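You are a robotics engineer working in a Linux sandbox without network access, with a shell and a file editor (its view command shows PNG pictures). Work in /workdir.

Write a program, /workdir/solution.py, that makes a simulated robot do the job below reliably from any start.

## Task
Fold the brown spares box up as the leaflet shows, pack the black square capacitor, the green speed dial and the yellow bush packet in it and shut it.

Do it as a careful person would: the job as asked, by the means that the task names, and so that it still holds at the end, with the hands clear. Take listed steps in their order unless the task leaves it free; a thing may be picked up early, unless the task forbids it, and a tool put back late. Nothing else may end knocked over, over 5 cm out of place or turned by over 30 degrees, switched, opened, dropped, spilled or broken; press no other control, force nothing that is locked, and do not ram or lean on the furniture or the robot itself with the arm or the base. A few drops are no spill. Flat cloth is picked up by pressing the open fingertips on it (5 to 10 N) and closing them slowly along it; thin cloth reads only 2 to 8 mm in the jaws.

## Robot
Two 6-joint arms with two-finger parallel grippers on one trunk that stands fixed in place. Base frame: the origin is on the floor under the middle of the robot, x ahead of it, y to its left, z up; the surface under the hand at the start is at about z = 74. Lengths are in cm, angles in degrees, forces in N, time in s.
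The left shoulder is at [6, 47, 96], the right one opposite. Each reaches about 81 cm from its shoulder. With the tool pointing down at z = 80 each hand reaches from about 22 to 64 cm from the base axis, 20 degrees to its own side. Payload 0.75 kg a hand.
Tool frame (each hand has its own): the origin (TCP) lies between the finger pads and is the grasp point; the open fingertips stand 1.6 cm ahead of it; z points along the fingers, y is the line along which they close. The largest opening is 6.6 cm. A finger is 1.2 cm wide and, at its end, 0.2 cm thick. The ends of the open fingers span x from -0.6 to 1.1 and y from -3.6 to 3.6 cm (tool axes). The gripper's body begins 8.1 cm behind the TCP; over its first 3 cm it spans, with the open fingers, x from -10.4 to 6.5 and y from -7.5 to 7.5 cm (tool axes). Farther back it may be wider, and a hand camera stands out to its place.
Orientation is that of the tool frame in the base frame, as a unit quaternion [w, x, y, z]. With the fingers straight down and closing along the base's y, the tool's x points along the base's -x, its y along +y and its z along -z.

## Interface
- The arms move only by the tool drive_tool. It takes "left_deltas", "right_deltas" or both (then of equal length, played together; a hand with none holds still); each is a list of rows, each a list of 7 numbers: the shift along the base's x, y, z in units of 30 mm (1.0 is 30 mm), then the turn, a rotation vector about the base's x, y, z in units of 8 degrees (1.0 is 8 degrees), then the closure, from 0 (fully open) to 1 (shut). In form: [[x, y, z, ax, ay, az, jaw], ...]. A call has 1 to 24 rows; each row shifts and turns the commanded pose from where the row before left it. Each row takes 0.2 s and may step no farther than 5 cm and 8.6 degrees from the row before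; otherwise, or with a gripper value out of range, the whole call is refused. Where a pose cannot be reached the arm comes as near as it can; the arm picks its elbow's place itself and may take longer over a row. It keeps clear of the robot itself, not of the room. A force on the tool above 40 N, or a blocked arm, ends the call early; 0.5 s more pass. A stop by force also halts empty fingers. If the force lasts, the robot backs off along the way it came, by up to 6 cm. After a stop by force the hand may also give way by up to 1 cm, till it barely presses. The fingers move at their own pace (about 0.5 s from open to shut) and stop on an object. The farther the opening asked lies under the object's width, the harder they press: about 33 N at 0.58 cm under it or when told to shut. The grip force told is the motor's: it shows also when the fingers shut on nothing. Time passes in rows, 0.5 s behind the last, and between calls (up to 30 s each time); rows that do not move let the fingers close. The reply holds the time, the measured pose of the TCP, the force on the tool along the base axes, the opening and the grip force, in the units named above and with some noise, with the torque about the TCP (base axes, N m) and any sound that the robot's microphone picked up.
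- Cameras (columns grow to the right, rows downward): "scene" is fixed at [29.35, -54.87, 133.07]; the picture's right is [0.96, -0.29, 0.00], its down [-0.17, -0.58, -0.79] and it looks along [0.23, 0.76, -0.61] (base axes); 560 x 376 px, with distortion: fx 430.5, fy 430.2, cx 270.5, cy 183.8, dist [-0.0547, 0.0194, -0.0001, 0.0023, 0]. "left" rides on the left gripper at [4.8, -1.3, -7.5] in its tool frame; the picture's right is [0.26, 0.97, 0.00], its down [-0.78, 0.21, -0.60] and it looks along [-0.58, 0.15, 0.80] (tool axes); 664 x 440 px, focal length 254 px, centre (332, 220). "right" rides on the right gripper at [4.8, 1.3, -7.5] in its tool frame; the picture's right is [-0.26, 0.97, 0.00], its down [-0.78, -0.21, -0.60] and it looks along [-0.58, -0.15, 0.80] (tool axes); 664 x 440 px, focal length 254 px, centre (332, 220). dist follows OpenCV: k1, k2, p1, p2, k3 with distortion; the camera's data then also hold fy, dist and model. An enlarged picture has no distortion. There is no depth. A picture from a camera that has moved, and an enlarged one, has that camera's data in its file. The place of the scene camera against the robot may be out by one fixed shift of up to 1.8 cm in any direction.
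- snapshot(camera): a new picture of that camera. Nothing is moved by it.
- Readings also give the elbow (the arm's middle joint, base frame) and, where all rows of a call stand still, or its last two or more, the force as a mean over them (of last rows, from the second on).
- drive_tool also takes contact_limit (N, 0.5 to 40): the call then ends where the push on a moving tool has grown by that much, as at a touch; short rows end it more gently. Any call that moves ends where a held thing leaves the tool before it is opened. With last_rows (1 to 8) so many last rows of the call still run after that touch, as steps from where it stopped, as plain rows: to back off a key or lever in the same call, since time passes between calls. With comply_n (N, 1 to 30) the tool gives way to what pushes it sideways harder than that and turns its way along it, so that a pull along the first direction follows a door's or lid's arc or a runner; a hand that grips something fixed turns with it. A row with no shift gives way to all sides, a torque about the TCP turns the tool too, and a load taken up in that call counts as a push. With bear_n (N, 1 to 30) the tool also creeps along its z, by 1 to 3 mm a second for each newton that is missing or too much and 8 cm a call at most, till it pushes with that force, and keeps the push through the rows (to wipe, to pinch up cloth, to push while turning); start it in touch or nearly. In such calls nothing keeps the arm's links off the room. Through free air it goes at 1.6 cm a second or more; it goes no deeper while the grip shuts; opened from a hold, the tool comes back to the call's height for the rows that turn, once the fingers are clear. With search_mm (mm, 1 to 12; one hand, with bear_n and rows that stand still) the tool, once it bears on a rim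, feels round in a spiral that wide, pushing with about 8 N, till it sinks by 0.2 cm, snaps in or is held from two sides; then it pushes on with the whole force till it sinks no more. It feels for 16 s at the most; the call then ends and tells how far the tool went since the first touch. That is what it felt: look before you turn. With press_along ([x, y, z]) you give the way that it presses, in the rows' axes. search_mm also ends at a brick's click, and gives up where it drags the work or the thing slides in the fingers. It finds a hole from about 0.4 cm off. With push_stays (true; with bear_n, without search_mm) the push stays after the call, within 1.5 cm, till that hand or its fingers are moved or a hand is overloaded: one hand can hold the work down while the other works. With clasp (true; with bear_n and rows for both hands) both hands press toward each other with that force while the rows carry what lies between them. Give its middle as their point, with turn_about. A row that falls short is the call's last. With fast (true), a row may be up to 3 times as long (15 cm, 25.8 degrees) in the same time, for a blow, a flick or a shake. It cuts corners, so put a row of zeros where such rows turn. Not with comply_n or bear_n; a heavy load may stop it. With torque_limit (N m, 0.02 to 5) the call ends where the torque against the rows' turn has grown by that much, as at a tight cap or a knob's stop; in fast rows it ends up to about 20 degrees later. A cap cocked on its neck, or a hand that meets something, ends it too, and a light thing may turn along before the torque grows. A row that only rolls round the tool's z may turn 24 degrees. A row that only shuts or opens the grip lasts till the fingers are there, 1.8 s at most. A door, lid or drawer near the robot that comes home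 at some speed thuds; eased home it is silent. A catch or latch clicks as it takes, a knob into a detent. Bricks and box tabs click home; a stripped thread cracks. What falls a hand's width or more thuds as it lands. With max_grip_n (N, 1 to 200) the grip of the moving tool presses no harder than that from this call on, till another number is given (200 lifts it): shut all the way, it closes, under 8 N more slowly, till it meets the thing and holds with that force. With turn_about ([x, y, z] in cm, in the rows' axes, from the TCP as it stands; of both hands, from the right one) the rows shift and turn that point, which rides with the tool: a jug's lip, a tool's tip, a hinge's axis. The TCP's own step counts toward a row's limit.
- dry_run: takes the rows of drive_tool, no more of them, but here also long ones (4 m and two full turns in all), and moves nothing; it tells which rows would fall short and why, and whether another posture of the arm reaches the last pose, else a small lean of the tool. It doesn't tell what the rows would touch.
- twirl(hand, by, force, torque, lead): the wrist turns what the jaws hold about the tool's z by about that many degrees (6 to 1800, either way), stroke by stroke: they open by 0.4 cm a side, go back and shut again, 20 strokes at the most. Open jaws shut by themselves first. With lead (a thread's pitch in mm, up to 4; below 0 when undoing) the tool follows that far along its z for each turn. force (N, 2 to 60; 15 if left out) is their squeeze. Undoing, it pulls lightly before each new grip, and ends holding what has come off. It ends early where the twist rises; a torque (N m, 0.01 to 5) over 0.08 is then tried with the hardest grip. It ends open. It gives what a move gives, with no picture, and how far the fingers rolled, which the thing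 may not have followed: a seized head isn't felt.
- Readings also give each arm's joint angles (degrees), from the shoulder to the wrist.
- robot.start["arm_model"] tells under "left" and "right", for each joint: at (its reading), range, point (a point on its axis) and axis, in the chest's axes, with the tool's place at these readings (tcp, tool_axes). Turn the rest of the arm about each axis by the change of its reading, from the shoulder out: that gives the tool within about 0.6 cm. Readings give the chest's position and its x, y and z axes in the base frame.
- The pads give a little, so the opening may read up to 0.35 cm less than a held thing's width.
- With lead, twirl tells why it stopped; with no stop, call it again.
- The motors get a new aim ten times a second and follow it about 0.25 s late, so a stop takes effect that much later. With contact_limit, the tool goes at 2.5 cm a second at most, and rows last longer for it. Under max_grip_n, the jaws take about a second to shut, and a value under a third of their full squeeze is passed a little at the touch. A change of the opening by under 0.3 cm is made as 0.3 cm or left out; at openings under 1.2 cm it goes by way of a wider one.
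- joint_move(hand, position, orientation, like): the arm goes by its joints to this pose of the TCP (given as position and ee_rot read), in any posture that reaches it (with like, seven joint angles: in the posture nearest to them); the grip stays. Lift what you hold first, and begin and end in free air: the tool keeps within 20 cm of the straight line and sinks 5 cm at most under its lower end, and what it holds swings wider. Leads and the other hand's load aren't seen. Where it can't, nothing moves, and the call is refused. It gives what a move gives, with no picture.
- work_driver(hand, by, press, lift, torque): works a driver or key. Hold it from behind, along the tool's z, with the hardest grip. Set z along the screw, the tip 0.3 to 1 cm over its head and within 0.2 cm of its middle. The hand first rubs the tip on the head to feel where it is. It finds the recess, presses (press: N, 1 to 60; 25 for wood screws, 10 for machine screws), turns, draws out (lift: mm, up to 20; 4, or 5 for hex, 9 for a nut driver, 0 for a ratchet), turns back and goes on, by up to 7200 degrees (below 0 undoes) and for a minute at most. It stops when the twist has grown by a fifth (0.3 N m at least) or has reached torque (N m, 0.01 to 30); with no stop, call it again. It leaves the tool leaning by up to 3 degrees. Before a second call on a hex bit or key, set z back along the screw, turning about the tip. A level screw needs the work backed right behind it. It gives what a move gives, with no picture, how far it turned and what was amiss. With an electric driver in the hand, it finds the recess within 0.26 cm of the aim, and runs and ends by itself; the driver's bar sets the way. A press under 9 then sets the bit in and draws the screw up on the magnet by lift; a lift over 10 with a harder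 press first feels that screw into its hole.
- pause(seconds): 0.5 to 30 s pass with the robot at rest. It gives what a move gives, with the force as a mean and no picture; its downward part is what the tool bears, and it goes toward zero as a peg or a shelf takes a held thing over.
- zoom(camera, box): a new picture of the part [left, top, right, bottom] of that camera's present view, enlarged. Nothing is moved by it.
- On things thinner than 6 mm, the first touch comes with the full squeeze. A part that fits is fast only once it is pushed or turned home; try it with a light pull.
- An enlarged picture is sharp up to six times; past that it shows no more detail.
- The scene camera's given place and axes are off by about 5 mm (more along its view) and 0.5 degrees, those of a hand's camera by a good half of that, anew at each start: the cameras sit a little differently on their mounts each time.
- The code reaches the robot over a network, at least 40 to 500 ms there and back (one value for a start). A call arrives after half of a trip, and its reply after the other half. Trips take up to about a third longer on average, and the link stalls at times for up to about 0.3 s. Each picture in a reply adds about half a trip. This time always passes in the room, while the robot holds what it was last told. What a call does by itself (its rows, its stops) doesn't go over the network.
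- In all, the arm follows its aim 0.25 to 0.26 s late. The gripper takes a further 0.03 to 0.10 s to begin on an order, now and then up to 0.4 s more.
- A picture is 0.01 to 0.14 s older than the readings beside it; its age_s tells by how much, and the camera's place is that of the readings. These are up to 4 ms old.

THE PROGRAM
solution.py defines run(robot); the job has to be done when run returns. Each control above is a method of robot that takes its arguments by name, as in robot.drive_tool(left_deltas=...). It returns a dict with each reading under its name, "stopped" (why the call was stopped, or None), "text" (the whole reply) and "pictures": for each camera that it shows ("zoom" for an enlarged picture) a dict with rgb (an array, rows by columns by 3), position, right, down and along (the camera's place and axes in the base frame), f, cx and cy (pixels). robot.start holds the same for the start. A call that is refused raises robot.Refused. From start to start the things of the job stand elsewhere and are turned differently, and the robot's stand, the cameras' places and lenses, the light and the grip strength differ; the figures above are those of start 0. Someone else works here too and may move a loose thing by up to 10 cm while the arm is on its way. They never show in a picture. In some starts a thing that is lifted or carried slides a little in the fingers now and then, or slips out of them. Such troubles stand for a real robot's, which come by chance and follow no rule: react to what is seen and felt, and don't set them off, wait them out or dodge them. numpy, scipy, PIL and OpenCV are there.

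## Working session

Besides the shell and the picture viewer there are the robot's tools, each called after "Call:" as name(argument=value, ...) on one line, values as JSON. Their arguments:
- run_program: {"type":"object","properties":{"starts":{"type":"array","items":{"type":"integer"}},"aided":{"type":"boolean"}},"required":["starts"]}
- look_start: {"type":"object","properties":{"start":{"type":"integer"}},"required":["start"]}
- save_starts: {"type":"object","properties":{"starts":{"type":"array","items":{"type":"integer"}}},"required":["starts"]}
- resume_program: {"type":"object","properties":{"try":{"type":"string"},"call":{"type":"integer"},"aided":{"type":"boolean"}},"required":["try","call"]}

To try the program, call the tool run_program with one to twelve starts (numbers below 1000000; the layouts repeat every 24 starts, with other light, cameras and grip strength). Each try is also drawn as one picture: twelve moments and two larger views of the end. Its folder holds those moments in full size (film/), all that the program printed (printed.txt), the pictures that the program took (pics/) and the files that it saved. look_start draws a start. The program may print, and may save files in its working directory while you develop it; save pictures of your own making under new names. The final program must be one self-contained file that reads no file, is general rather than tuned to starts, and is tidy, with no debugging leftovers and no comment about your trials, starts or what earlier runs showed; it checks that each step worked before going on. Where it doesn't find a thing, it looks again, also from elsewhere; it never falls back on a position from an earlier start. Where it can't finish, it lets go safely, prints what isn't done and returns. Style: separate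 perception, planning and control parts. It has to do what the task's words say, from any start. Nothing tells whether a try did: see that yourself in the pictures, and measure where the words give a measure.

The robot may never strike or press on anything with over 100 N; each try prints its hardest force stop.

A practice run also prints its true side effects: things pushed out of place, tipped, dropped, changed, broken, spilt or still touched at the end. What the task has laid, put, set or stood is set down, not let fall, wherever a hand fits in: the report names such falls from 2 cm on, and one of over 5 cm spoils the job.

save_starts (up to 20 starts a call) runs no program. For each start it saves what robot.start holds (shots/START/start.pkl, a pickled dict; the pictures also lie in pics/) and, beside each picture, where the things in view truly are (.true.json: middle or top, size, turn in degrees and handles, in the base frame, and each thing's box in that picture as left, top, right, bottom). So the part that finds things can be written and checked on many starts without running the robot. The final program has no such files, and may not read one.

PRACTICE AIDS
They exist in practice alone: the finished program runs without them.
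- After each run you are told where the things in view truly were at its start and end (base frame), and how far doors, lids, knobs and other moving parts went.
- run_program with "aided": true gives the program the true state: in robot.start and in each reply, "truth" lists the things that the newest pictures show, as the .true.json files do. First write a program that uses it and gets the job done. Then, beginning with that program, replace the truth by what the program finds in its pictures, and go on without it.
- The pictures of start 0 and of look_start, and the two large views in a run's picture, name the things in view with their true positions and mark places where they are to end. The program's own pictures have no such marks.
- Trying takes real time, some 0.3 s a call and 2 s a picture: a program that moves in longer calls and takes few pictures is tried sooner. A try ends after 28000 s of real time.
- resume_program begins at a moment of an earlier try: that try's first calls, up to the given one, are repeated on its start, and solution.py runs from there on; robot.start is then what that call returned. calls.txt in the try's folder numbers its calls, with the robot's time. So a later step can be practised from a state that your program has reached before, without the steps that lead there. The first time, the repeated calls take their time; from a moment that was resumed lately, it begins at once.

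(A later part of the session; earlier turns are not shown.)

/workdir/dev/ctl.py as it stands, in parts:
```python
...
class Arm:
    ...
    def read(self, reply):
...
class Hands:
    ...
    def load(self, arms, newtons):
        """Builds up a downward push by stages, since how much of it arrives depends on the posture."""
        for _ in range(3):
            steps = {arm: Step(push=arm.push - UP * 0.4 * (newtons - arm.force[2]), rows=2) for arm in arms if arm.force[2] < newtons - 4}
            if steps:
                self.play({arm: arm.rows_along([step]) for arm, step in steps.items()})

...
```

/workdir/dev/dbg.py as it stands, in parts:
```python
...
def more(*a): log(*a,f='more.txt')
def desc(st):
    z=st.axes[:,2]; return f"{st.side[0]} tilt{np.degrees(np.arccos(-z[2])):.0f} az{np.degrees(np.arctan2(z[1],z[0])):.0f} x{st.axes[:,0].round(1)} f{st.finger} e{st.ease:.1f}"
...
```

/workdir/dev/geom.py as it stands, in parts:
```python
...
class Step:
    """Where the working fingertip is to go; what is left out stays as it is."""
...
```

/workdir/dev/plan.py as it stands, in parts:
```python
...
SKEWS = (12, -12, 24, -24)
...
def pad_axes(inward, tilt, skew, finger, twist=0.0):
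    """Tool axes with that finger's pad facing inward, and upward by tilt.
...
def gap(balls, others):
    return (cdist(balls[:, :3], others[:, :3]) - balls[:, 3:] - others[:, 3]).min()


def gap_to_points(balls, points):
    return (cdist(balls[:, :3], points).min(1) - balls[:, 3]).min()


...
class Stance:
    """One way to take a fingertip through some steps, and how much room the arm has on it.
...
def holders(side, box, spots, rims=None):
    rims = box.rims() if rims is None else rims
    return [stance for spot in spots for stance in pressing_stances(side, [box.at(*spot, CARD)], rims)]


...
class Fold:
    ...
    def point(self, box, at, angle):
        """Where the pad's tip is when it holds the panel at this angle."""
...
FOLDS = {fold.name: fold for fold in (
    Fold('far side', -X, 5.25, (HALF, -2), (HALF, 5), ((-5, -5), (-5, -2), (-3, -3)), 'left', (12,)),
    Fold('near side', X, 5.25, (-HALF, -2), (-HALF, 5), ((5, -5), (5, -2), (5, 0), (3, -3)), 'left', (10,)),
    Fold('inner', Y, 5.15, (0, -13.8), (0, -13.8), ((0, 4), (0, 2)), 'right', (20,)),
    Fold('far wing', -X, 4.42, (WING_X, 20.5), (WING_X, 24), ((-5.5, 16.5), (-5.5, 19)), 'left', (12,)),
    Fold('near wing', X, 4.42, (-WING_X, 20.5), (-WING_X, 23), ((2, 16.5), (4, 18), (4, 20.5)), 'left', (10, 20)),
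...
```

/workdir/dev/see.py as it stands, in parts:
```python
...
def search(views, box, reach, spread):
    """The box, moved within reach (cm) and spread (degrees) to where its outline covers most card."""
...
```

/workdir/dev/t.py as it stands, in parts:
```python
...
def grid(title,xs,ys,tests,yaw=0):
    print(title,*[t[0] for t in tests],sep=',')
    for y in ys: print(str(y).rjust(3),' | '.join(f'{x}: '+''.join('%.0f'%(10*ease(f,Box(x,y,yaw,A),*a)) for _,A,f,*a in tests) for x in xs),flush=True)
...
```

```bash
cd /workdir/dev; grep -n "^  735 " -B2 ../runs/084_start24/more.txt | cut -c1-200;  grep -n "^  736 " -B1 ../runs/084_start24/more.txt | cut -c1-200; grep -n "fold near wing" -A3 ../runs/084_start*/more.txt | grep travel | cut -c1-200; ls ../runs/084_start24/pics | head -8; ls ../runs/084_start24/views | tr '\n' ' ' | cut -c1-900
```

```text
757-> fold near wing 170 1
758-travel l tilt16 az-45 x[-0.2 -1.   0.2] f1 e0.6 r tilt45 az79 x[-1.   0.2 -0. ] f0 e0.5
759:  735 1239.8 l[-13.6 21.1  9.7] F[ 2 -4 -1.] w6.6 r[-9 -6.5 30.7] F[3 2 1.] w0.0  
759-  735 1239.8 l[-13.6 21.1  9.7] F[ 2 -4 -1.] w6.6 r[-9 -6.5 30.7] F[3 2 1.] w0.0  
760:  736 1242.6 l[-13.6 20.5  8.9] F[ 0 -1 2.] w6.6 r[ 1.3 16.1 8.5] F[-5 -3 2.] w0.0  
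../runs/084_start24/more.txt-758-travel l tilt16 az-45 x[-0.2 -1.   0.2] f1 e0.6 r tilt45 az79 x[-1.   0.2 -0. ] f0 e0.5
../runs/084_start24/more.txt-836-travel r tilt0 az0 x[ 1.  -0.2  0. ] f0 e2.5 l tilt10 az-30 x[-0.9  0.5 -0.2] f0 e4.0
../runs/084_start25/more.txt-712-travel l tilt16 az-45 x[-0.2 -1.   0.2] f1 e0.3 r tilt37 az79 x[-1.   0.2 -0. ] f0 e0.7
../runs/084_start26/more.txt-778-travel l tilt16 az-47 x[-0.2 -1.   0.2] f1 e0.7 r tilt37 az79 x[-1.   0.2 -0. ] f0 e0.6
../runs/084_start31/more.txt-762-travel l tilt16 az-45 x[-0.2 -1.   0.2] f1 e0.3 r tilt37 az79 x[-1.   0.2 -0. ] f0 e0.6
000_left.json
000_left.png
000_right.json
000_right.png
000_scene.json
000_scene.png
002_left.json
002_left.png
0022.pkl 0026.pkl 0041.pkl 0045.pkl 0053.pkl 0074.pkl 0095.pkl 0108.pkl 0112.pkl 0123.pkl 0142.pkl 0158.pkl 0163.pkl 0167.pkl 0183.pkl 0188.pkl 0198.pkl 0221.pkl 0234.pkl 0238.pkl 0247.pkl 0266.pkl 0270.pkl 0278.pkl 0296.pkl 0300.pkl 0309.pkl 0327.pkl 0331.pkl 0339.pkl 0357.pkl 0361.pkl 0368.pkl 0382.pkl 0387.pkl 0395.pkl 0407.pkl 0411.pkl 0419.pkl 0442.pkl 0446.pkl 0456.pkl 0468.pkl 0473.pkl 0483.pkl 0495.pkl 0499.pkl 0508.pkl 0553.pkl 0556.pkl 0566.pkl 0585.pkl 0598.pkl 0614.pkl 0627.pkl 0643.pkl 0656.pkl 0659.pkl 0669.pkl 0673.pkl 0682.pkl 0699.pkl 0721.pkl 0733.pkl 0738.pkl 0747.pkl 0764.pkl 0782.pkl 0798.pkl 0805.pkl 0808.pkl 0818.pkl 0822.pkl 0832.pkl 0852.pkl 0873.pkl 0886.pkl 0890.pkl 0901.pkl 0919.pkl 0937.pkl 0955.pkl 0961.pkl 0965.pkl 0975.pkl 0992.pkl 1011.pkl 1032.pkl 1043.pkl 1047.pkl 1057.pkl 1074.pkl 1078.pkl 1088.pkl 1110.pkl 1124.pkl 1127.pkl 1135.pkl 1138.pkl 1148.pkl 
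```

View /workdir/runs/084_start24/film/07_1459s.png

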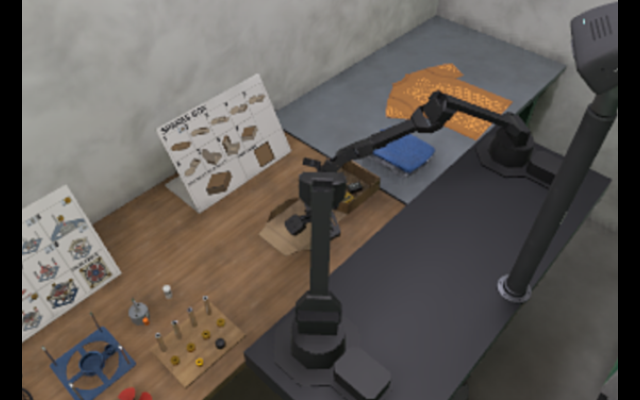

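```bash
cd /workdir/dev; cat > x.py <<'E'
import pickle,cv2,numpy as np,sys
ims=[]
for c in sys.argv[2:]:
    d=pickle.load(open(f'/workdir/runs/{sys.argv[1]}/views/{int(c):04d}.pkl','rb'))
    ims+=[cv2.imdecode(v['png'],1)[...,::-1] for v in d['views']]
while len(ims)%2: ims.append(ims[0]*0)
cv2.imwrite('m.png',np.vstack([np.hstack(ims[i:i+2]) for i in range(0,len(ims),2)]))
E
python x.py 084_start24 764; cat t.py | head -40
```

```text
from plan import *
import time,sys
T=dict(front=90,top=79,inner=100); S={'near side':89,'far side':89}; E={k:90 for k in CREASES if 'ear' in k.split()}
def ease(f,*a):
    try: r=f(*a)
    except Trouble: return 0
    r=[r] if isinstance(r,Stance) else r
    e=min(s.ease for s in r)
    if len(r)>1 and r[0].side!=r[1].side: e=min(e,(gap(r[0].balls,r[1].balls)-1.5)/3)
    return min(e,.94)
def grid(title,xs,ys,tests,yaw=0):
    print(title,*[t[0] for t in tests],sep=',')
    for y in ys: print(str(y).rjust(3),' | '.join(f'{x}: '+''.join('%.0f'%(10*ease(f,Box(x,y,yaw,A),*a)) for _,A,f,*a in tests) for x in xs),flush=True)
if __name__=='__main__':
    S2={'near side':86,'far side':86,'inner':30}; W=S2|E|{'front':50}
    for yaw in map(int,sys.argv[1:]): grid('P2 yaw%d'%yaw,(35,37,39,41,43,45),(-2,1,4,7,10),[('near',{'far side':87,'inner':30},plan_fold,FOLDS['near side'],150)]+[(k,S2,plan_ear,k) for k in E]+[('pull',S2|E,plan_pull),('nudge n',W,plan_nudge,'near side',93),('f',W,plan_nudge,'far side',93),('roll',W,plan_roll)],yaw)
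```

```bash
cd /workdir/dev; cat > s20.py <<'E'
import glob,re,sys
for f in sorted(glob.glob(f'/workdir/runs/{sys.argv[1]}/more.txt')):
    L=open(f).read().split('\n'); i=0; cur=None
    for l in L:
        if l.startswith('>'):
            if l.startswith('> fold') and re.search(sys.argv[2],l): cur=[f[14:25],l[7:]]; ang=[]; boxes=[]; tr=None; prys=0; name=''.join(w[0] for w in l[7:].split() if not w[0].isdigit()); name=name if len(name)>1 else l.split()[2]
            elif cur and l.startswith(('> carry','> drag')): cur.append('moved')
        if cur is None: continue
        if l.startswith('travel') and re.search(r'f-?1 e\S+ [lr] tilt',l) and tr is None and 'e4.0' not in l: tr=l[7:]; boxes=[]
        m=re.search(r'box=\(([^)]*)\)',l)
        if m: boxes.append(m[1].split(',')[2])
        if l.startswith('G ') and ' '+name+'=' in l: ang.append(re.search(' '+name+r'=(\S+)',l)[1])
        if l.startswith('L ') and tr:
            m=re.search(' '+name+r'=(\S+)',l); print(*cur,re.sub(r' +',' ',tr),'yaw',boxes[:1],boxes[-1:],'peeks',ang,'->',m and m[1]); cur=None
E
python s20.py '08[34]*' 'wing|flap'
```

```text
083_start33 far wing 170 4 moved l tilt17 az-133 x[ 0.3 -0.9 0.1] f-1 e1.6 r tilt30 az44 x[-0.7 0.7 -0. ] f0 e1.4 yaw ['2'] ['6'] peeks ['6(-6)', '33(-24)', '33(-24)'] -> 33(-15)
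083_start33 far wing 170 8 l tilt17 az-129 x[ 0.4 -0.9 0.1] f-1 e1.6 r tilt30 az44 x[-0.7 0.7 -0. ] f0 e1.4 yaw ['6'] ['7'] peeks ['33(-15)', '33(-15)'] -> 103
083_start33 near wing 170 4 l tilt16 az-44 x[-0.2 -1. 0.2] f1 e0.5 r tilt45 az79 x[-1. 0.2 -0. ] f0 e0.5 yaw ['7'] ['7'] peeks ['34(+5)'] -> 99
083_start33 flap 128 l tilt28 az-111 x[-1. 0.2 0.1] f1 e1.4 r tilt30 az82 x[-0.8 -0.5 -0.4] f0 e0.9 yaw ['7'] ['6'] peeks ['25'] -> 67(+3)
083_start43 far wing 170 4 moved l tilt17 az-132 x[ 0.3 -0.9 0.1] f-1 e1.6 r tilt30 az45 x[-0.7 0.7 -0. ] f0 e1.4 yaw ['2'] ['3'] peeks ['10(-7)', '53(+7)'] -> 101
083_start43 near wing 170 4 l tilt16 az-48 x[-0.2 -1. 0.2] f1 e0.6 r tilt37 az79 x[-1. 0.2 -0. ] f0 e0.6 yaw ['3'] ['4'] peeks ['10(+16)'] -> 10(+4)
083_start43 near wing 170 8 l tilt16 az-48 x[-0.2 -1. 0.2] f1 e0.9 r tilt45 az79 x[-1. 0.2 -0. ] f0 e0.5 yaw ['3'] ['4'] peeks ['35'] -> 102
083_start43 flap 128 l tilt28 az-60 x[-0.9 -0.4 -0.1] f1 e1.1 r tilt30 az42 x[-0.7 0.7 -0. ] f0 e0.9 yaw ['4'] ['3'] peeks ['0', '0', '0(+3)'] -> 0(+3)
083_start43 flap 134 l tilt28 az-61 x[-0.9 -0.4 -0.1] f1 e1.1 r tilt30 az62 x[-0.3 0.9 0.4] f0 e0.9 yaw ['3'] ['3'] peeks ['34'] -> 70
084_start24 far wing 170 1 moved l tilt17 az-134 x[ 0.3 -0.9 0.1] f-1 e1.6 r tilt30 az45 x[-0.7 0.7 -0. ] f0 e1.4 yaw ['1'] ['6'] peeks ['4', '67'] -> 97(+8)
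084_start24 near wing 170 1 l tilt16 az-45 x[-0.2 -1. 0.2] f1 e0.6 r tilt45 az79 x[-1. 0.2 -0. ] f0 e0.5 yaw ['5'] ['-11'] peeks ['-0(+3)', '-0(+3)', '-0(+3)'] -> -0
084_start24 near wing 170 1 moved l tilt16 az-51 x[-0.3 -0.9 0.2] f1 e1.0 r tilt37 az78 x[-1. 0.2 -0. ] f0 e0.8 yaw ['-1'] ['-1'] peeks ['9', '33(+3)'] -> 96
084_start24 flap 128 l tilt28 az-64 x[-1. -0.3 -0.1] f1 e1.3 r tilt30 az62 x[-0.2 0.9 0.4] f0 e1.2 yaw ['-1'] ['-2'] peeks ['0(+3)', '0(+3)', '0'] -> 0
084_start24 flap 128 l tilt28 az-65 x[-1. -0.3 -0.1] f1 e1.4 r tilt30 az62 x[-0.3 0.9 0.4] f0 e1.1 yaw ['-2'] ['-4'] peeks ['0(+3)', '1', '34'] -> 68
084_start25 far wing 170 1 moved l tilt17 az-133 x[-0.3 0.9 -0.1] f1 e1.6 r tilt37 az24 x[-0.8 0.4 -0.4] f0 e1.3 yaw ['1'] ['6'] peeks ['4', '50(-5)'] -> 95
084_start25 near wing 170 1 l tilt16 az-45 x[-0.2 -1. 0.2] f1 e0.3 r tilt37 az79 x[-1. 0.2 -0. ] f0 e0.7 yaw ['6'] ['5'] peeks ['35'] -> 93
084_start25 flap 128 l tilt28 az-59 x[-0.9 -0.4 -0.1] f1 e1.0 r tilt30 az42 x[-0.7 0.7 -0. ] f0 e0.9 yaw ['5'] ['4'] peeks ['32'] -> 65
084_start26 far wing 170 1 moved l tilt17 az-133 x[-0.3 0.9 -0.1] f1 e1.6 r tilt37 az25 x[-0.8 0.4 -0.4] f0 e1.3 yaw ['1'] ['3'] peeks ['4', '29(-5)'] -> 96(+3)
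084_start26 near wing 170 1 l tilt16 az-47 x[-0.2 -1. 0.2] f1 e0.7 r tilt37 az79 x[-1. 0.2 -0. ] f0 e0.6 yaw ['3'] ['4'] peeks ['6', '35'] -> 96
084_start26 flap 128 l tilt28 az-59 x[-0.9 -0.4 -0.1] f1 e1.0 r tilt30 az42 x[-0.7 0.7 -0. ] f0 e0.9 yaw ['4'] ['3'] peeks ['35(-6)'] -> 68
084_start31 far wing 170 1 moved l tilt17 az-133 x[-0.3 0.9 -0.1] f1 e1.6 r tilt37 az24 x[-0.8 0.4 -0.4] f0 e1.3 yaw ['1'] ['5'] peeks ['4', '49'] -> 96(+7)
084_start31 near wing 170 1 l tilt16 az-45 x[-0.2 -1. 0.2] f1 e0.3 r tilt37 az79 x[-1. 0.2 -0. ] f0 e0.6 yaw ['5'] ['5'] peeks ['37'] -> 95
084_start31 flap 128 l tilt28 az-59 x[-0.9 -0.4 -0.1] f1 e1.0 r tilt30 az42 x[-0.7 0.7 -0. ] f0 e0.9 yaw ['4'] ['3'] peeks ['0(+3)', '0(+3)', '0(+3)'] -> 0
084_start31 flap 128 l tilt28 az-60 x[-0.9 -0.4 -0.1] f1 e1.1 r tilt30 az62 x[-0.3 0.9 0.4] f0 e0.9 yaw ['3'] ['2'] peeks ['34'] -> 70
```

```bash
cd /workdir/dev; n=$(grep -n "> fold flap" ../runs/084_start31/more.txt | head -1 | cut -d: -f1); sed -n "$((n+11)),$((n+44))p" ../runs/084_start31/more.txt | cut -c1-110; echo; n=$(grep -n "> fold flap" ../runs/084_start31/more.txt | tail -1 | cut -d: -f1); sed -n "$((n+11)),$((n+32))p" ../runs/084_start31/more.txt | cut -c1-110
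```

```text
  804 1400.8 r[-3 16.3 0.1] F[ 5 5 18.] w0.0  
  805 1402.8 r[-2.9 16.5 0.1] F[ -5 -15 24.] w0.0 b23 box=(42.5,-3.7,4)
G 1403s c806 q0.86/54 (41.6,-3.5,4) inner=104(-9) fw=96(+7) 
  807 1404.9 l[-1.2 34.7 1.8] F[1 0 1.] w6.6  
  808 1405.9 l[-1.2 34.6 0.7] F[-0 0 1.] w6.6  
  809 1407.7 l[-1.2 34.7 0.1] F[-1 -0 2.] w6.6 b3 
  810 1409.5 l[-1.2 34.7 -0 ] F[ 1 -2 3.] w6.5 b3 
  811 1410.9 l[-1.1 34.7 -0 ] F[-4 5 9.] w6.6 b2 
  812 1412.3 l[-1.5 33.6 0.1] F[-3 0 2.] w6.6 b2 
  813 1413.7 l[-1.2 33.4 0 ] F[-7 9 11.] w6.6 b2 box=(42.5,-3.6,4)
  814 1415.3 l[-1.1 33.4 0 ] F[-1 8 2.] w6.6 b2 box=(42.5,-3.7,4)
  815 1416.9 l[-0.8 33.3 0 ] F[-4 18 5.] w6.6 b2 box=(42.3,-3.8,3)
  816 1418.6 l[-0.9 33.2 0.7] F[ 7 9 -4.] w6.6 b12 flap=9
  817 1420.2 l[-3 29.9 1.2] F[-0 1 -2.] w6.6 b12 flap=0
  818 1422.0 l[-3.3 35.2 2.7] F[ 3 -0 -2.] w6.6  
  819 1423.4 l[-3.2 35.2 10 ] F[ 0 -1 -2.] w6.6  box=(42.3,-3.7,3)
travel l tilt44 az-114 x[-1.   0.3  0.1] f0 e3.6
  820 1425.8 l[ 4.1 44 17.3] F[-4 -0 -0.] w6.6  
travel l tilt31 az-56 x[-0.9  0.3 -0.4] f0 e2.0
  822 1428.5 l[-9.2 39.9 19.6] F[3 1 0.] w6.6  
G 1428s c823 q0.91/138 (41.4,-3.5,3) inner=104(-9) flap=0(+3) fw=96(+7) 
travel l tilt28 az-59 x[-0.9 -0.4 -0.1] f1 e1.0
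  824 1431.4 l[-1.6 34.6 8.7] F[-2 1 1.] w6.6  
  825 1433.0 l[-1.1 34.4 1.8] F[ 1 -0 1.] w6.6  
  826 1434.0 l[-1 34.4 0.8] F[ 1 -0 0.] w6.6  
  827 1435.8 l[-1 34.4 0.1] F[ 0 -1 1.] w6.6 b3 
  828 1437.6 l[-1 34.4 -0 ] F[ 1 -2 2.] w6.5 b3 
  829 1439.4 l[-1 34.4 -0 ] F[ 1 -2 3.] w6.5 b3 
  830 1440.8 l[-1 34.2 -0 ] F[-8 8 11.] w6.6 b2 
  831 1442.2 l[-1.1 33.3 0.1] F[-2 2 0.] w6.6 b2 
  832 1443.6 l[-0.8 33.2 0 ] F[-6 8 7.] w6.6 b2 
  833 1445.2 l[-0.7 33.2 0 ] F[-4 11 3.] w6.6 b2 
  834 1446.8 l[-0.5 33.1 0 ] F[-5 17 6.] w6.6 b2 box=(42.2,-3.8,3)
  835 1448.4 l[-0.6 33  0.8] F[ 7 9 -3.] w6.6 b12 flap=10

  876 1511.8 r[-2.6 16.8 0.3] F[ -4 -13 23.] w0.0 b23 box=(42.4,-3.2,3)
G 1512s c877 q0.88/54 (41.5,-3.0,3) inner=104(-7) fw=96(+7) 
  878 1514.1 l[-1.2 34.5 1.8] F[-0 1 2.] w6.6  
  879 1515.1 l[-1.1 34.5 0.9] F[ 1 -0 2.] w6.6  
  880 1516.9 l[-1.1 34.5 0.3] F[ 1 -0 2.] w6.6 b3 
  881 1518.7 l[-1.1 34.5 -0 ] F[-2 0 6.] w6.6 b3 
  882 1520.5 l[-1.1 34.5 -0 ] F[ 0 -0 4.] w6.5 b3 box=(42.4,-3.1,3)
  883 1521.9 l[-1.1 34.5 0 ] F[-5 5 7.] w6.6 b2 
  884 1523.3 l[-1.4 33.5 0.1] F[-3 3 1.] w6.6 b2 
  885 1524.7 l[-1.1 33.5 -0 ] F[-12 14 18.] w6.6 b2 
  886 1526.3 l[-1.1 33.5 0.1] F[-2 7 -4.] w6.6 b12 flap=1
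  887 1527.9 l[-0.9 33.4 0.6] F[-2 11 -3.] w6.6 b12 flap=7 box=(42.3,-3.2,2)
  888 1529.5 l[-0.8 33.2 1.3] F[ 1 11 -3.] w6.6 b12 flap=16 box=(42.2,-3.2,2)
  889 1531.1 l[-0.8 33  1.9] F[-1 13 0.] w6.6 b12 flap=25
  890 1532.7 l[-0.7 32.3 2.9] F[-6 17 8.] w6.6 b12 flap=40 box=(42.2,-3.2,1)
  891 1534.3 l[-0.7 30.3 4.3] F[1 6 6.] w6.6 b12 flap=72 box=(42.2,-3.3,1)
  892 1536.2 l[-1 33.3 5.2] F[ 3 -1 -3.] w6.6  flap=34 box=(42.2,-3.2,1)
  893 1537.3 l[-0.9 33.3 10 ] F[ 0 0 -3.] w6.6  
travel l tilt44 az-116 x[-0.9  0.3  0.1] f0 e3.4
  894 1539.8 l[ 4.3 44.1 17.4] F[-4 -1 0.] w6.6  
travel l tilt31 az-58 x[-0.9  0.3 -0.4] f0 e2.1
  896 1542.5 l[-9.3 39.8 19.7] F[3 0 0.] w6.6  
```

```bash
cd /workdir/dev; cat > s21.py <<'E'
import glob,re,sys,collections,numpy as np
AX={'far side':(0,1),'near side':(0,-1),'inner':(1,-1),'far wing':(0,1),'near wing':(0,-1),'flap':(1,1)}
out=collections.defaultdict(list)
for f in sorted(glob.glob(f'/workdir/runs/{sys.argv[1]}/more.txt')):
    name=None; st={}; rows=[]; n=0
    for l in open(f):
        m=re.match(r'> fold ([a-z ]+?)( \d|$)',l.strip())
        if m: name=m[1]; sh=''.join(w[0] for w in name.split()) if ' ' in name else name
        if not name: continue
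        m=re.match(r'\s+\d+ \S+ [lr]\[(.*?)\] F\[(.*?)\] w\S+ (b\d+)?(.*)',l)
        prev=dict(st)
        if m:
            for k,v in re.findall(r'(\w+)=(-?\d+)',m[4]): st[k]=int(v)
            if m[3] in('b2','b12'):
                if not rows: a0=prev.get(sh,0)
                rows.append((m[3],np.array(m[1].split(),float),np.array(m[2].split(),float),st.get(sh,0))); continue
        if rows:
            ax,s=AX[name]; pre=[r for r in rows if r[0]=='b2']; up=[r for r in rows if r[0]=='b12']
            if up: out[name].append(f"a{a0} n{len(pre)} P{s*pre[-1][2][ax]:.0f} lat{pre[-1][2][1-ax]:.0f}>{up[0][2][1-ax]:.0f} max{max(r[3] for r in up)}")
            rows=[]
for k,v in out.items(): print(k,' | '.join(v))
E
python s21.py '08[34]*'
```

```text
Traceback (most recent call last):
  File "/workdir/dev/s21.py", line 19, in <module>
    if up: out[name].append(f"a{a0} n{len(pre)} P{s*pre[-1][2][ax]:.0f} lat{pre[-1][2][1-ax]:.0f}>{up[0][2][1-ax]:.0f} max{max(r[3] for r in up)}")
                                                    ~~~^^^^
IndexError: list index out of range
```

```bash
cd /workdir/dev; sed -i 's/            if up: out/            if up and pre: out/' s21.py; python s21.py '08[34]*'
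```

```text
far side a0 n5 P10 lat5>-0 max28 | a8 n4 P12 lat2>-1 max77 | a0 n5 P10 lat5>-2 max28 | a10 n5 P10 lat4>-2 max70 | a0 n4 P12 lat-1>-4 max15 | a4 n4 P14 lat1>-0 max135 | a68 n5 P10 lat5>-9 max75 | a0 n4 P16 lat-1>-4 max14 | a4 n5 P15 lat5>-1 max58 | a0 n4 P14 lat2>-1 max26 | a10 n5 P17 lat1>0 max72 | a0 n5 P12 lat2>-1 max26 | a8 n5 P16 lat2>-2 max66 | a0 n4 P14 lat2>-1 max23 | a8 n5 P17 lat-2>-2 max52 | a0 n5 P13 lat4>1 max23 | a8 n4 P17 lat1>0 max89 | a0 n5 P15 lat4>4 max23 | a8 n4 P12 lat2>-6 max74 | a0 n4 P12 lat1>-3 max19 | a6 n4 P13 lat-1>-3 max116
inner a0 n3 P12 lat-7>-6 max65 | a30 n9 P13 lat-1>-7 max40 | a0 n4 P14 lat-8>-5 max66 | a0 n4 P13 lat-5>-5 max37 | a0 n3 P13 lat-9>-7 max52 | a0 n5 P16 lat-4>2 max61 | a0 n2 P12 lat-8>-6 max51 | a0 n3 P13 lat-8>-6 max50 | a0 n4 P13 lat-6>-2 max47 | a0 n5 P13 lat-3>0 max34
near side a0 n7 P16 lat7>1 max53 | a0 n4 P17 lat5>-4 max81 | a0 n3 P14 lat4>0 max84 | a0 n5 P15 lat7>-4 max65 | a0 n5 P13 lat5>-2 max45 | a0 n4 P12 lat6>1 max84 | a0 n3 P13 lat6>-3 max80 | a0 n4 P13 lat7>0 max80 | a0 n5 P14 lat5>-2 max43
far wing a0 n4 P16 lat-6>-4 max21 | a6 n4 P15 lat-4>-4 max67 | a33 n5 P3 lat1>-5 max59 | a0 n4 P16 lat-0>-1 max31 | a10 n5 P15 lat1>0 max105 | a0 n3 P14 lat-6>-3 max15 | a4 n4 P14 lat-6>-2 max126 | a0 n4 P15 lat-5>-3 max14 | a4 n4 P15 lat-6>-3 max94 | a0 n5 P13 lat0>-2 max19 | a4 n5 P17 lat-1>-1 max62 | a0 n3 P13 lat-5>-4 max15 | a4 n4 P14 lat-6>-3 max90
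near wing a0 n5 P16 lat7>1 max58 | a0 n5 P17 lat7>3 max24 | a10 n5 P15 lat6>3 max71 | a0 n5 P17 lat8>3 max19 | a9 n5 P14 lat6>4 max68 | a0 n5 P18 lat8>1 max64 | a0 n5 P16 lat7>4 max23 | a6 n5 P13 lat7>2 max72 | a0 n5 P15 lat7>-0 max60
flap a1 n4 P14 lat-7>-2 max51 | a1 n9 P2 lat-3>-3 max0 | a0 n9 P1 lat-2>-4 max0 | a0 n5 P18 lat-2>8 max11 | a0 n4 P13 lat-5>1 max70 | a0 n5 P18 lat-6>6 max8 | a0 n4 P15 lat-6>5 max8 | a0 n4 P14 lat-4>5 max7 | a0 n5 P15 lat-3>5 max11 | a0 n5 P18 lat-8>8 max14 | a1 n4 P17 lat-5>8 max69 | a0 n5 P13 lat-5>3 max69 | a0 n5 P15 lat-2>4 max74 | a0 n5 P18 lat-4>7 max9 | a0 n5 P17 lat-5>7 max10 | a0 n3 P14 lat-12>-2 max72
```

```bash
cd /workdir/dev; cat > t7.py <<'E'
from t import *
A=T|S|E; W={'far wing':96}; W2=W|{'near wing':96}; F=W2|{'flap':68}
for yaw in map(int,sys.argv[1:]): grid('yaw%d'%yaw,(38,39.5,41,42.5),(-6,-4.5,-3),[('fw',A,plan_fold,FOLDS['far wing'],170),('nw',A|W,plan_fold,FOLDS['near wing'],170),('flap',A|W2,plan_fold,FOLDS['flap'],128),('lift',A|F,plan_lift),('shut',A|F|{'back':22},plan_shut)],yaw)
E
(python t7.py -7 -4 > o1.txt &  python t7.py 0 4 > o2.txt; wait); cat o1.txt o2.txt
```

```text
yaw-7,fw,nw,flap,lift,shut
 -6 38: 97966 | 39.5: 96999 | 41: 46999 | 42.5: 05969
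-4.5 38: 95966 | 39.5: 95999 | 41: 65999 | 42.5: 05799
 -3 38: 95888 | 39.5: 94799 | 41: 84699 | 42.5: 33799
yaw-4,fw,nw,flap,lift,shut
 -6 38: 96999 | 39.5: 96999 | 41: 97999 | 42.5: 56979
-4.5 38: 96999 | 39.5: 96999 | 41: 96999 | 42.5: 76899
 -3 38: 95999 | 39.5: 95899 | 41: 95799 | 42.5: 94699
yaw0,fw,nw,flap,lift,shut
 -6 38: 90966 | 39.5: 96999 | 41: 96999 | 42.5: 95979
-4.5 38: 90988 | 39.5: 96999 | 41: 95999 | 42.5: 95999
 -3 38: 90999 | 39.5: 94999 | 41: 94899 | 42.5: 95799
yaw4,fw,nw,flap,lift,shut
 -6 38: 90979 | 39.5: 90969 | 41: 95989 | 42.5: 94979
-4.5 38: 90999 | 39.5: 90989 | 41: 95979 | 42.5: 95999
 -3 38: 90999 | 39.5: 90999 | 41: 96999 | 42.5: 94899
```

```bash
cd /workdir/dev; cat > t8.py <<'E'
from t import *
from dbg import desc
A=T|S|E|{'far wing':96}
fold=FOLDS['near wing']
for pose in ((40.9,-3.5,6),(40.3,-4,1)):
    box=Box(*pose,A); inward = box.axes @ fold.inward
    rims = box.rims([name for name in PANELS if fold.name in (name, PANELS[name][0])])
    for cy in (23,25):
      path = [fold.point(box, fold.pry_at, 0) - inward * 1.2, fold.point(box, fold.pry_at, 70), fold.point(box, (-WING_X,cy), 30) - inward * 1.5, fold.point(box, (-WING_X,cy), 170)]
      workers = [Stance(fold.worker, finger, [Step(p, pad_axes(inward, tilt, skew, finger, 15), OPEN) for p in path], rims) for tilt, skew, finger in product(fold.tilts, SKEWS, (1, -1))]
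      workers=[w for w in workers if w.ease>0.2]; print(pose,cy,[desc(w) for w in workers])
      res=[]
      for spot in ((2, 16.5), (4, 18), (4, 20.5),(0,16.5),(4,15.5),(5.5,16.5),(2,14.5),(0,19),(2,19)):
        for h in holders('right',box,[spot]):
            if h.ease>0.3:
                g,w=max(((gap(h.balls,w.balls),k) for k,w in enumerate(workers)))
                res.append((round(min(h.ease,(g-1.5)/3),2),spot,desc(h),'rim%.1f gap%.1f w%d'%(gap_to_points(h.balls,box.rims()),g,w)))
      for r in sorted(res,reverse=True)[:7]: print('  ',*r)
E
python t8.py
```

```text
(40.9, -3.5, 6) 23 ['l tilt16 az57 x[-0.4  0.9  0.2] f-1 e0.7', 'l tilt26 az75 x[-0.4  0.9  0.3] f-1 e1.1']
   -0.68 (4, 15.5) r tilt37 az78 x[-1.   0.2 -0. ] f0 e0.3 rim0.8 gap-0.5 w0
   -0.76 (4, 15.5) r tilt37 az78 x[-0.2 -0.8 -0.6] f0 e0.3 rim0.6 gap-0.8 w0
   -0.96 (2, 14.5) r tilt30 az79 x[-1.   0.2 -0. ] f0 e0.5 rim1.9 gap-1.4 w0
   -1.02 (2, 14.5) r tilt37 az79 x[-1.   0.2 -0. ] f0 e0.6 rim1.2 gap-1.6 w0
   -1.04 (2, 14.5) r tilt45 az79 x[-0.1 -0.7 -0.7] f0 e0.3 rim0.6 gap-1.6 w1
   -1.06 (2, 16.5) r tilt37 az80 x[-1.   0.2 -0. ] f0 e0.5 rim1.2 gap-1.7 w0
   -1.11 (2, 14.5) r tilt30 az79 x[-0.2 -0.8 -0.5] f0 e0.3 rim0.7 gap-1.8 w0
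(40.9, -3.5, 6) 25 ['l tilt16 az57 x[-0.4  0.9  0.2] f-1 e0.6', 'l tilt26 az75 x[-0.4  0.9  0.3] f-1 e0.9']
   -0.41 (4, 15.5) r tilt37 az78 x[-1.   0.2 -0. ] f0 e0.3 rim0.8 gap0.3 w0
   -0.76 (4, 15.5) r tilt37 az78 x[-0.2 -0.8 -0.6] f0 e0.3 rim0.6 gap-0.8 w0
   -0.82 (2, 14.5) r tilt45 az79 x[-0.1 -0.7 -0.7] f0 e0.3 rim0.6 gap-1.0 w1
   -0.82 (2, 14.5) r tilt30 az79 x[-1.   0.2 -0. ] f0 e0.5 rim1.9 gap-1.0 w0
   -0.92 (2, 14.5) r tilt45 az79 x[-1.   0.2 -0. ] f0 e0.4 rim0.8 gap-1.3 w1
   -0.92 (2, 14.5) r tilt30 az79 x[-0.2 -0.8 -0.5] f0 e0.3 rim0.7 gap-1.3 w0
   -0.99 (2, 14.5) r tilt37 az79 x[-1.   0.2 -0. ] f0 e0.6 rim1.2 gap-1.5 w1
(40.3, -4, 1) 23 ['l tilt16 az52 x[-0.3  0.9  0.2] f-1 e1.5', 'l tilt16 az-50 x[-0.3 -1.   0.2] f1 e0.9', 'l tilt16 az-50 x[ 0.3  1.  -0.2] f-1 e1.0', 'l tilt26 az70 x[-0.3  0.9  0.3] f-1 e1.1', 'l tilt26 az-68 x[-0.3 -0.9  0.3] f1 e0.3', 'l tilt26 az-68 x[ 0.3  0.9 -0.3] f-1 e0.3']
   0.75 (4, 15.5) r tilt37 az57 x[-0.9 -0.1 -0.4] f0 e0.8 rim1.6 gap3.7 w5
   0.62 (2, 14.5) r tilt30 az58 x[-0.8  0.5 -0. ] f0 e0.6 rim1.2 gap3.9 w4
   0.61 (2, 14.5) r tilt30 az78 x[-1.   0.2 -0. ] f0 e0.6 rim1.6 gap5.7 w4
   0.56 (2, 14.5) r tilt30 az58 x[-0.9 -0.1 -0.4] f0 e0.9 rim2.0 gap3.2 w4
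   0.55 (2, 16.5) r tilt45 az59 x[-0.9 -0.1 -0.5] f0 e0.6 rim1.1 gap3.5 w4
   0.54 (2, 14.5) r tilt30 az78 x[-0.5  0.8  0.4] f0 e0.5 rim1.1 gap5.0 w4
   0.52 (2, 16.5) r tilt37 az79 x[-1.   0.2 -0. ] f0 e0.5 rim1.5 gap4.7 w4
(40.3, -4, 1) 25 ['l tilt16 az52 x[-0.3  0.9  0.2] f-1 e1.5', 'l tilt16 az-50 x[-0.3 -1.   0.2] f1 e0.8', 'l tilt16 az-50 x[ 0.3  1.  -0.2] f-1 e0.8', 'l tilt26 az70 x[-0.3  0.9  0.3] f-1 e1.1', 'l tilt26 az-68 x[-0.3 -0.9  0.3] f1 e0.3', 'l tilt26 az-68 x[ 0.3  0.9 -0.3] f-1 e0.3']
   0.77 (4, 15.5) r tilt37 az57 x[-0.9 -0.1 -0.4] f0 e0.8 rim1.6 gap4.0 w4
   0.72 (2, 14.5) r tilt30 az58 x[-0.9 -0.1 -0.4] f0 e0.9 rim2.0 gap3.7 w4
   0.62 (2, 14.5) r tilt30 az58 x[-0.8  0.5 -0. ] f0 e0.6 rim1.2 gap3.9 w4
   0.61 (2, 14.5) r tilt30 az78 x[-1.   0.2 -0. ] f0 e0.6 rim1.6 gap5.7 w4
   0.55 (2, 16.5) r tilt45 az59 x[-0.9 -0.1 -0.5] f0 e0.6 rim1.1 gap3.5 w4
   0.54 (2, 14.5) r tilt30 az78 x[-0.5  0.8  0.4] f0 e0.5 rim1.1 gap5.0 w4
   0.52 (2, 16.5) r tilt37 az79 x[-1.   0.2 -0. ] f0 e0.5 rim1.5 gap4.7 w4
```

```bash
cd /workdir/dev; python - <<'E'
import glob,re,collections
c=collections.defaultdict(collections.Counter)
for f in sorted(glob.glob('/workdir/runs/08[34]*/more.txt')):
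    cur=None
    for l in open(f):
        if l.startswith('>') and not l.startswith(('> carry','> drag')): cur=re.sub(r' \d.*','',l[2:].strip()); done=False
        m=re.search(r'f-?[01] e(\S+) [lr] tilt(\d+) .* f0 e(\S+)',l)
        if cur and m and not done and l.startswith('travel') and ('f1' in l or 'f-1' in l): c[cur][f'{m[2]}:{min(float(m[3]),1.3)}']+=1; done=True
for k,v in c.items(): print(k,dict(sorted(v.items())))
E
```

```text
fold far side {'23:1.3': 8, '30:1.3': 3}
fold inner {'15:1.3': 9}
fold near side {'30:0.9': 1, '30:1.1': 1, '37:0.9': 2, '37:1.1': 4, '37:1.2': 1}
fold_ear far front ear {'15:0.7': 3, '15:0.9': 3, '15:1.0': 2, '15:1.3': 2, '23:0.9': 2}
fold_ear near front ear {'37:1.2': 4, '45:0.8': 5}
fold_ear far back ear {'15:1.1': 3, '15:1.2': 4, '15:1.3': 2}
fold_ear near back ear {'15:1.3': 9}
pull {'30:0.6': 1, '30:0.7': 2, '30:0.8': 4, '37:0.7': 1, '37:0.8': 1}
roll {'23:0.8': 2, '23:0.9': 1, '30:0.6': 1, '30:0.7': 3, '30:0.8': 6, '30:0.9': 2, '37:0.7': 1}
fold far wing {'30:1.3': 4, '37:1.3': 3}
fold near wing {'37:0.6': 3, '37:0.7': 1, '37:0.8': 1, '45:0.5': 3}
fold flap {'30:0.9': 7, '30:1.1': 1, '30:1.2': 1}
shut {'50:1.3': 3, '55:1.2': 1, '55:1.3': 5}
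```

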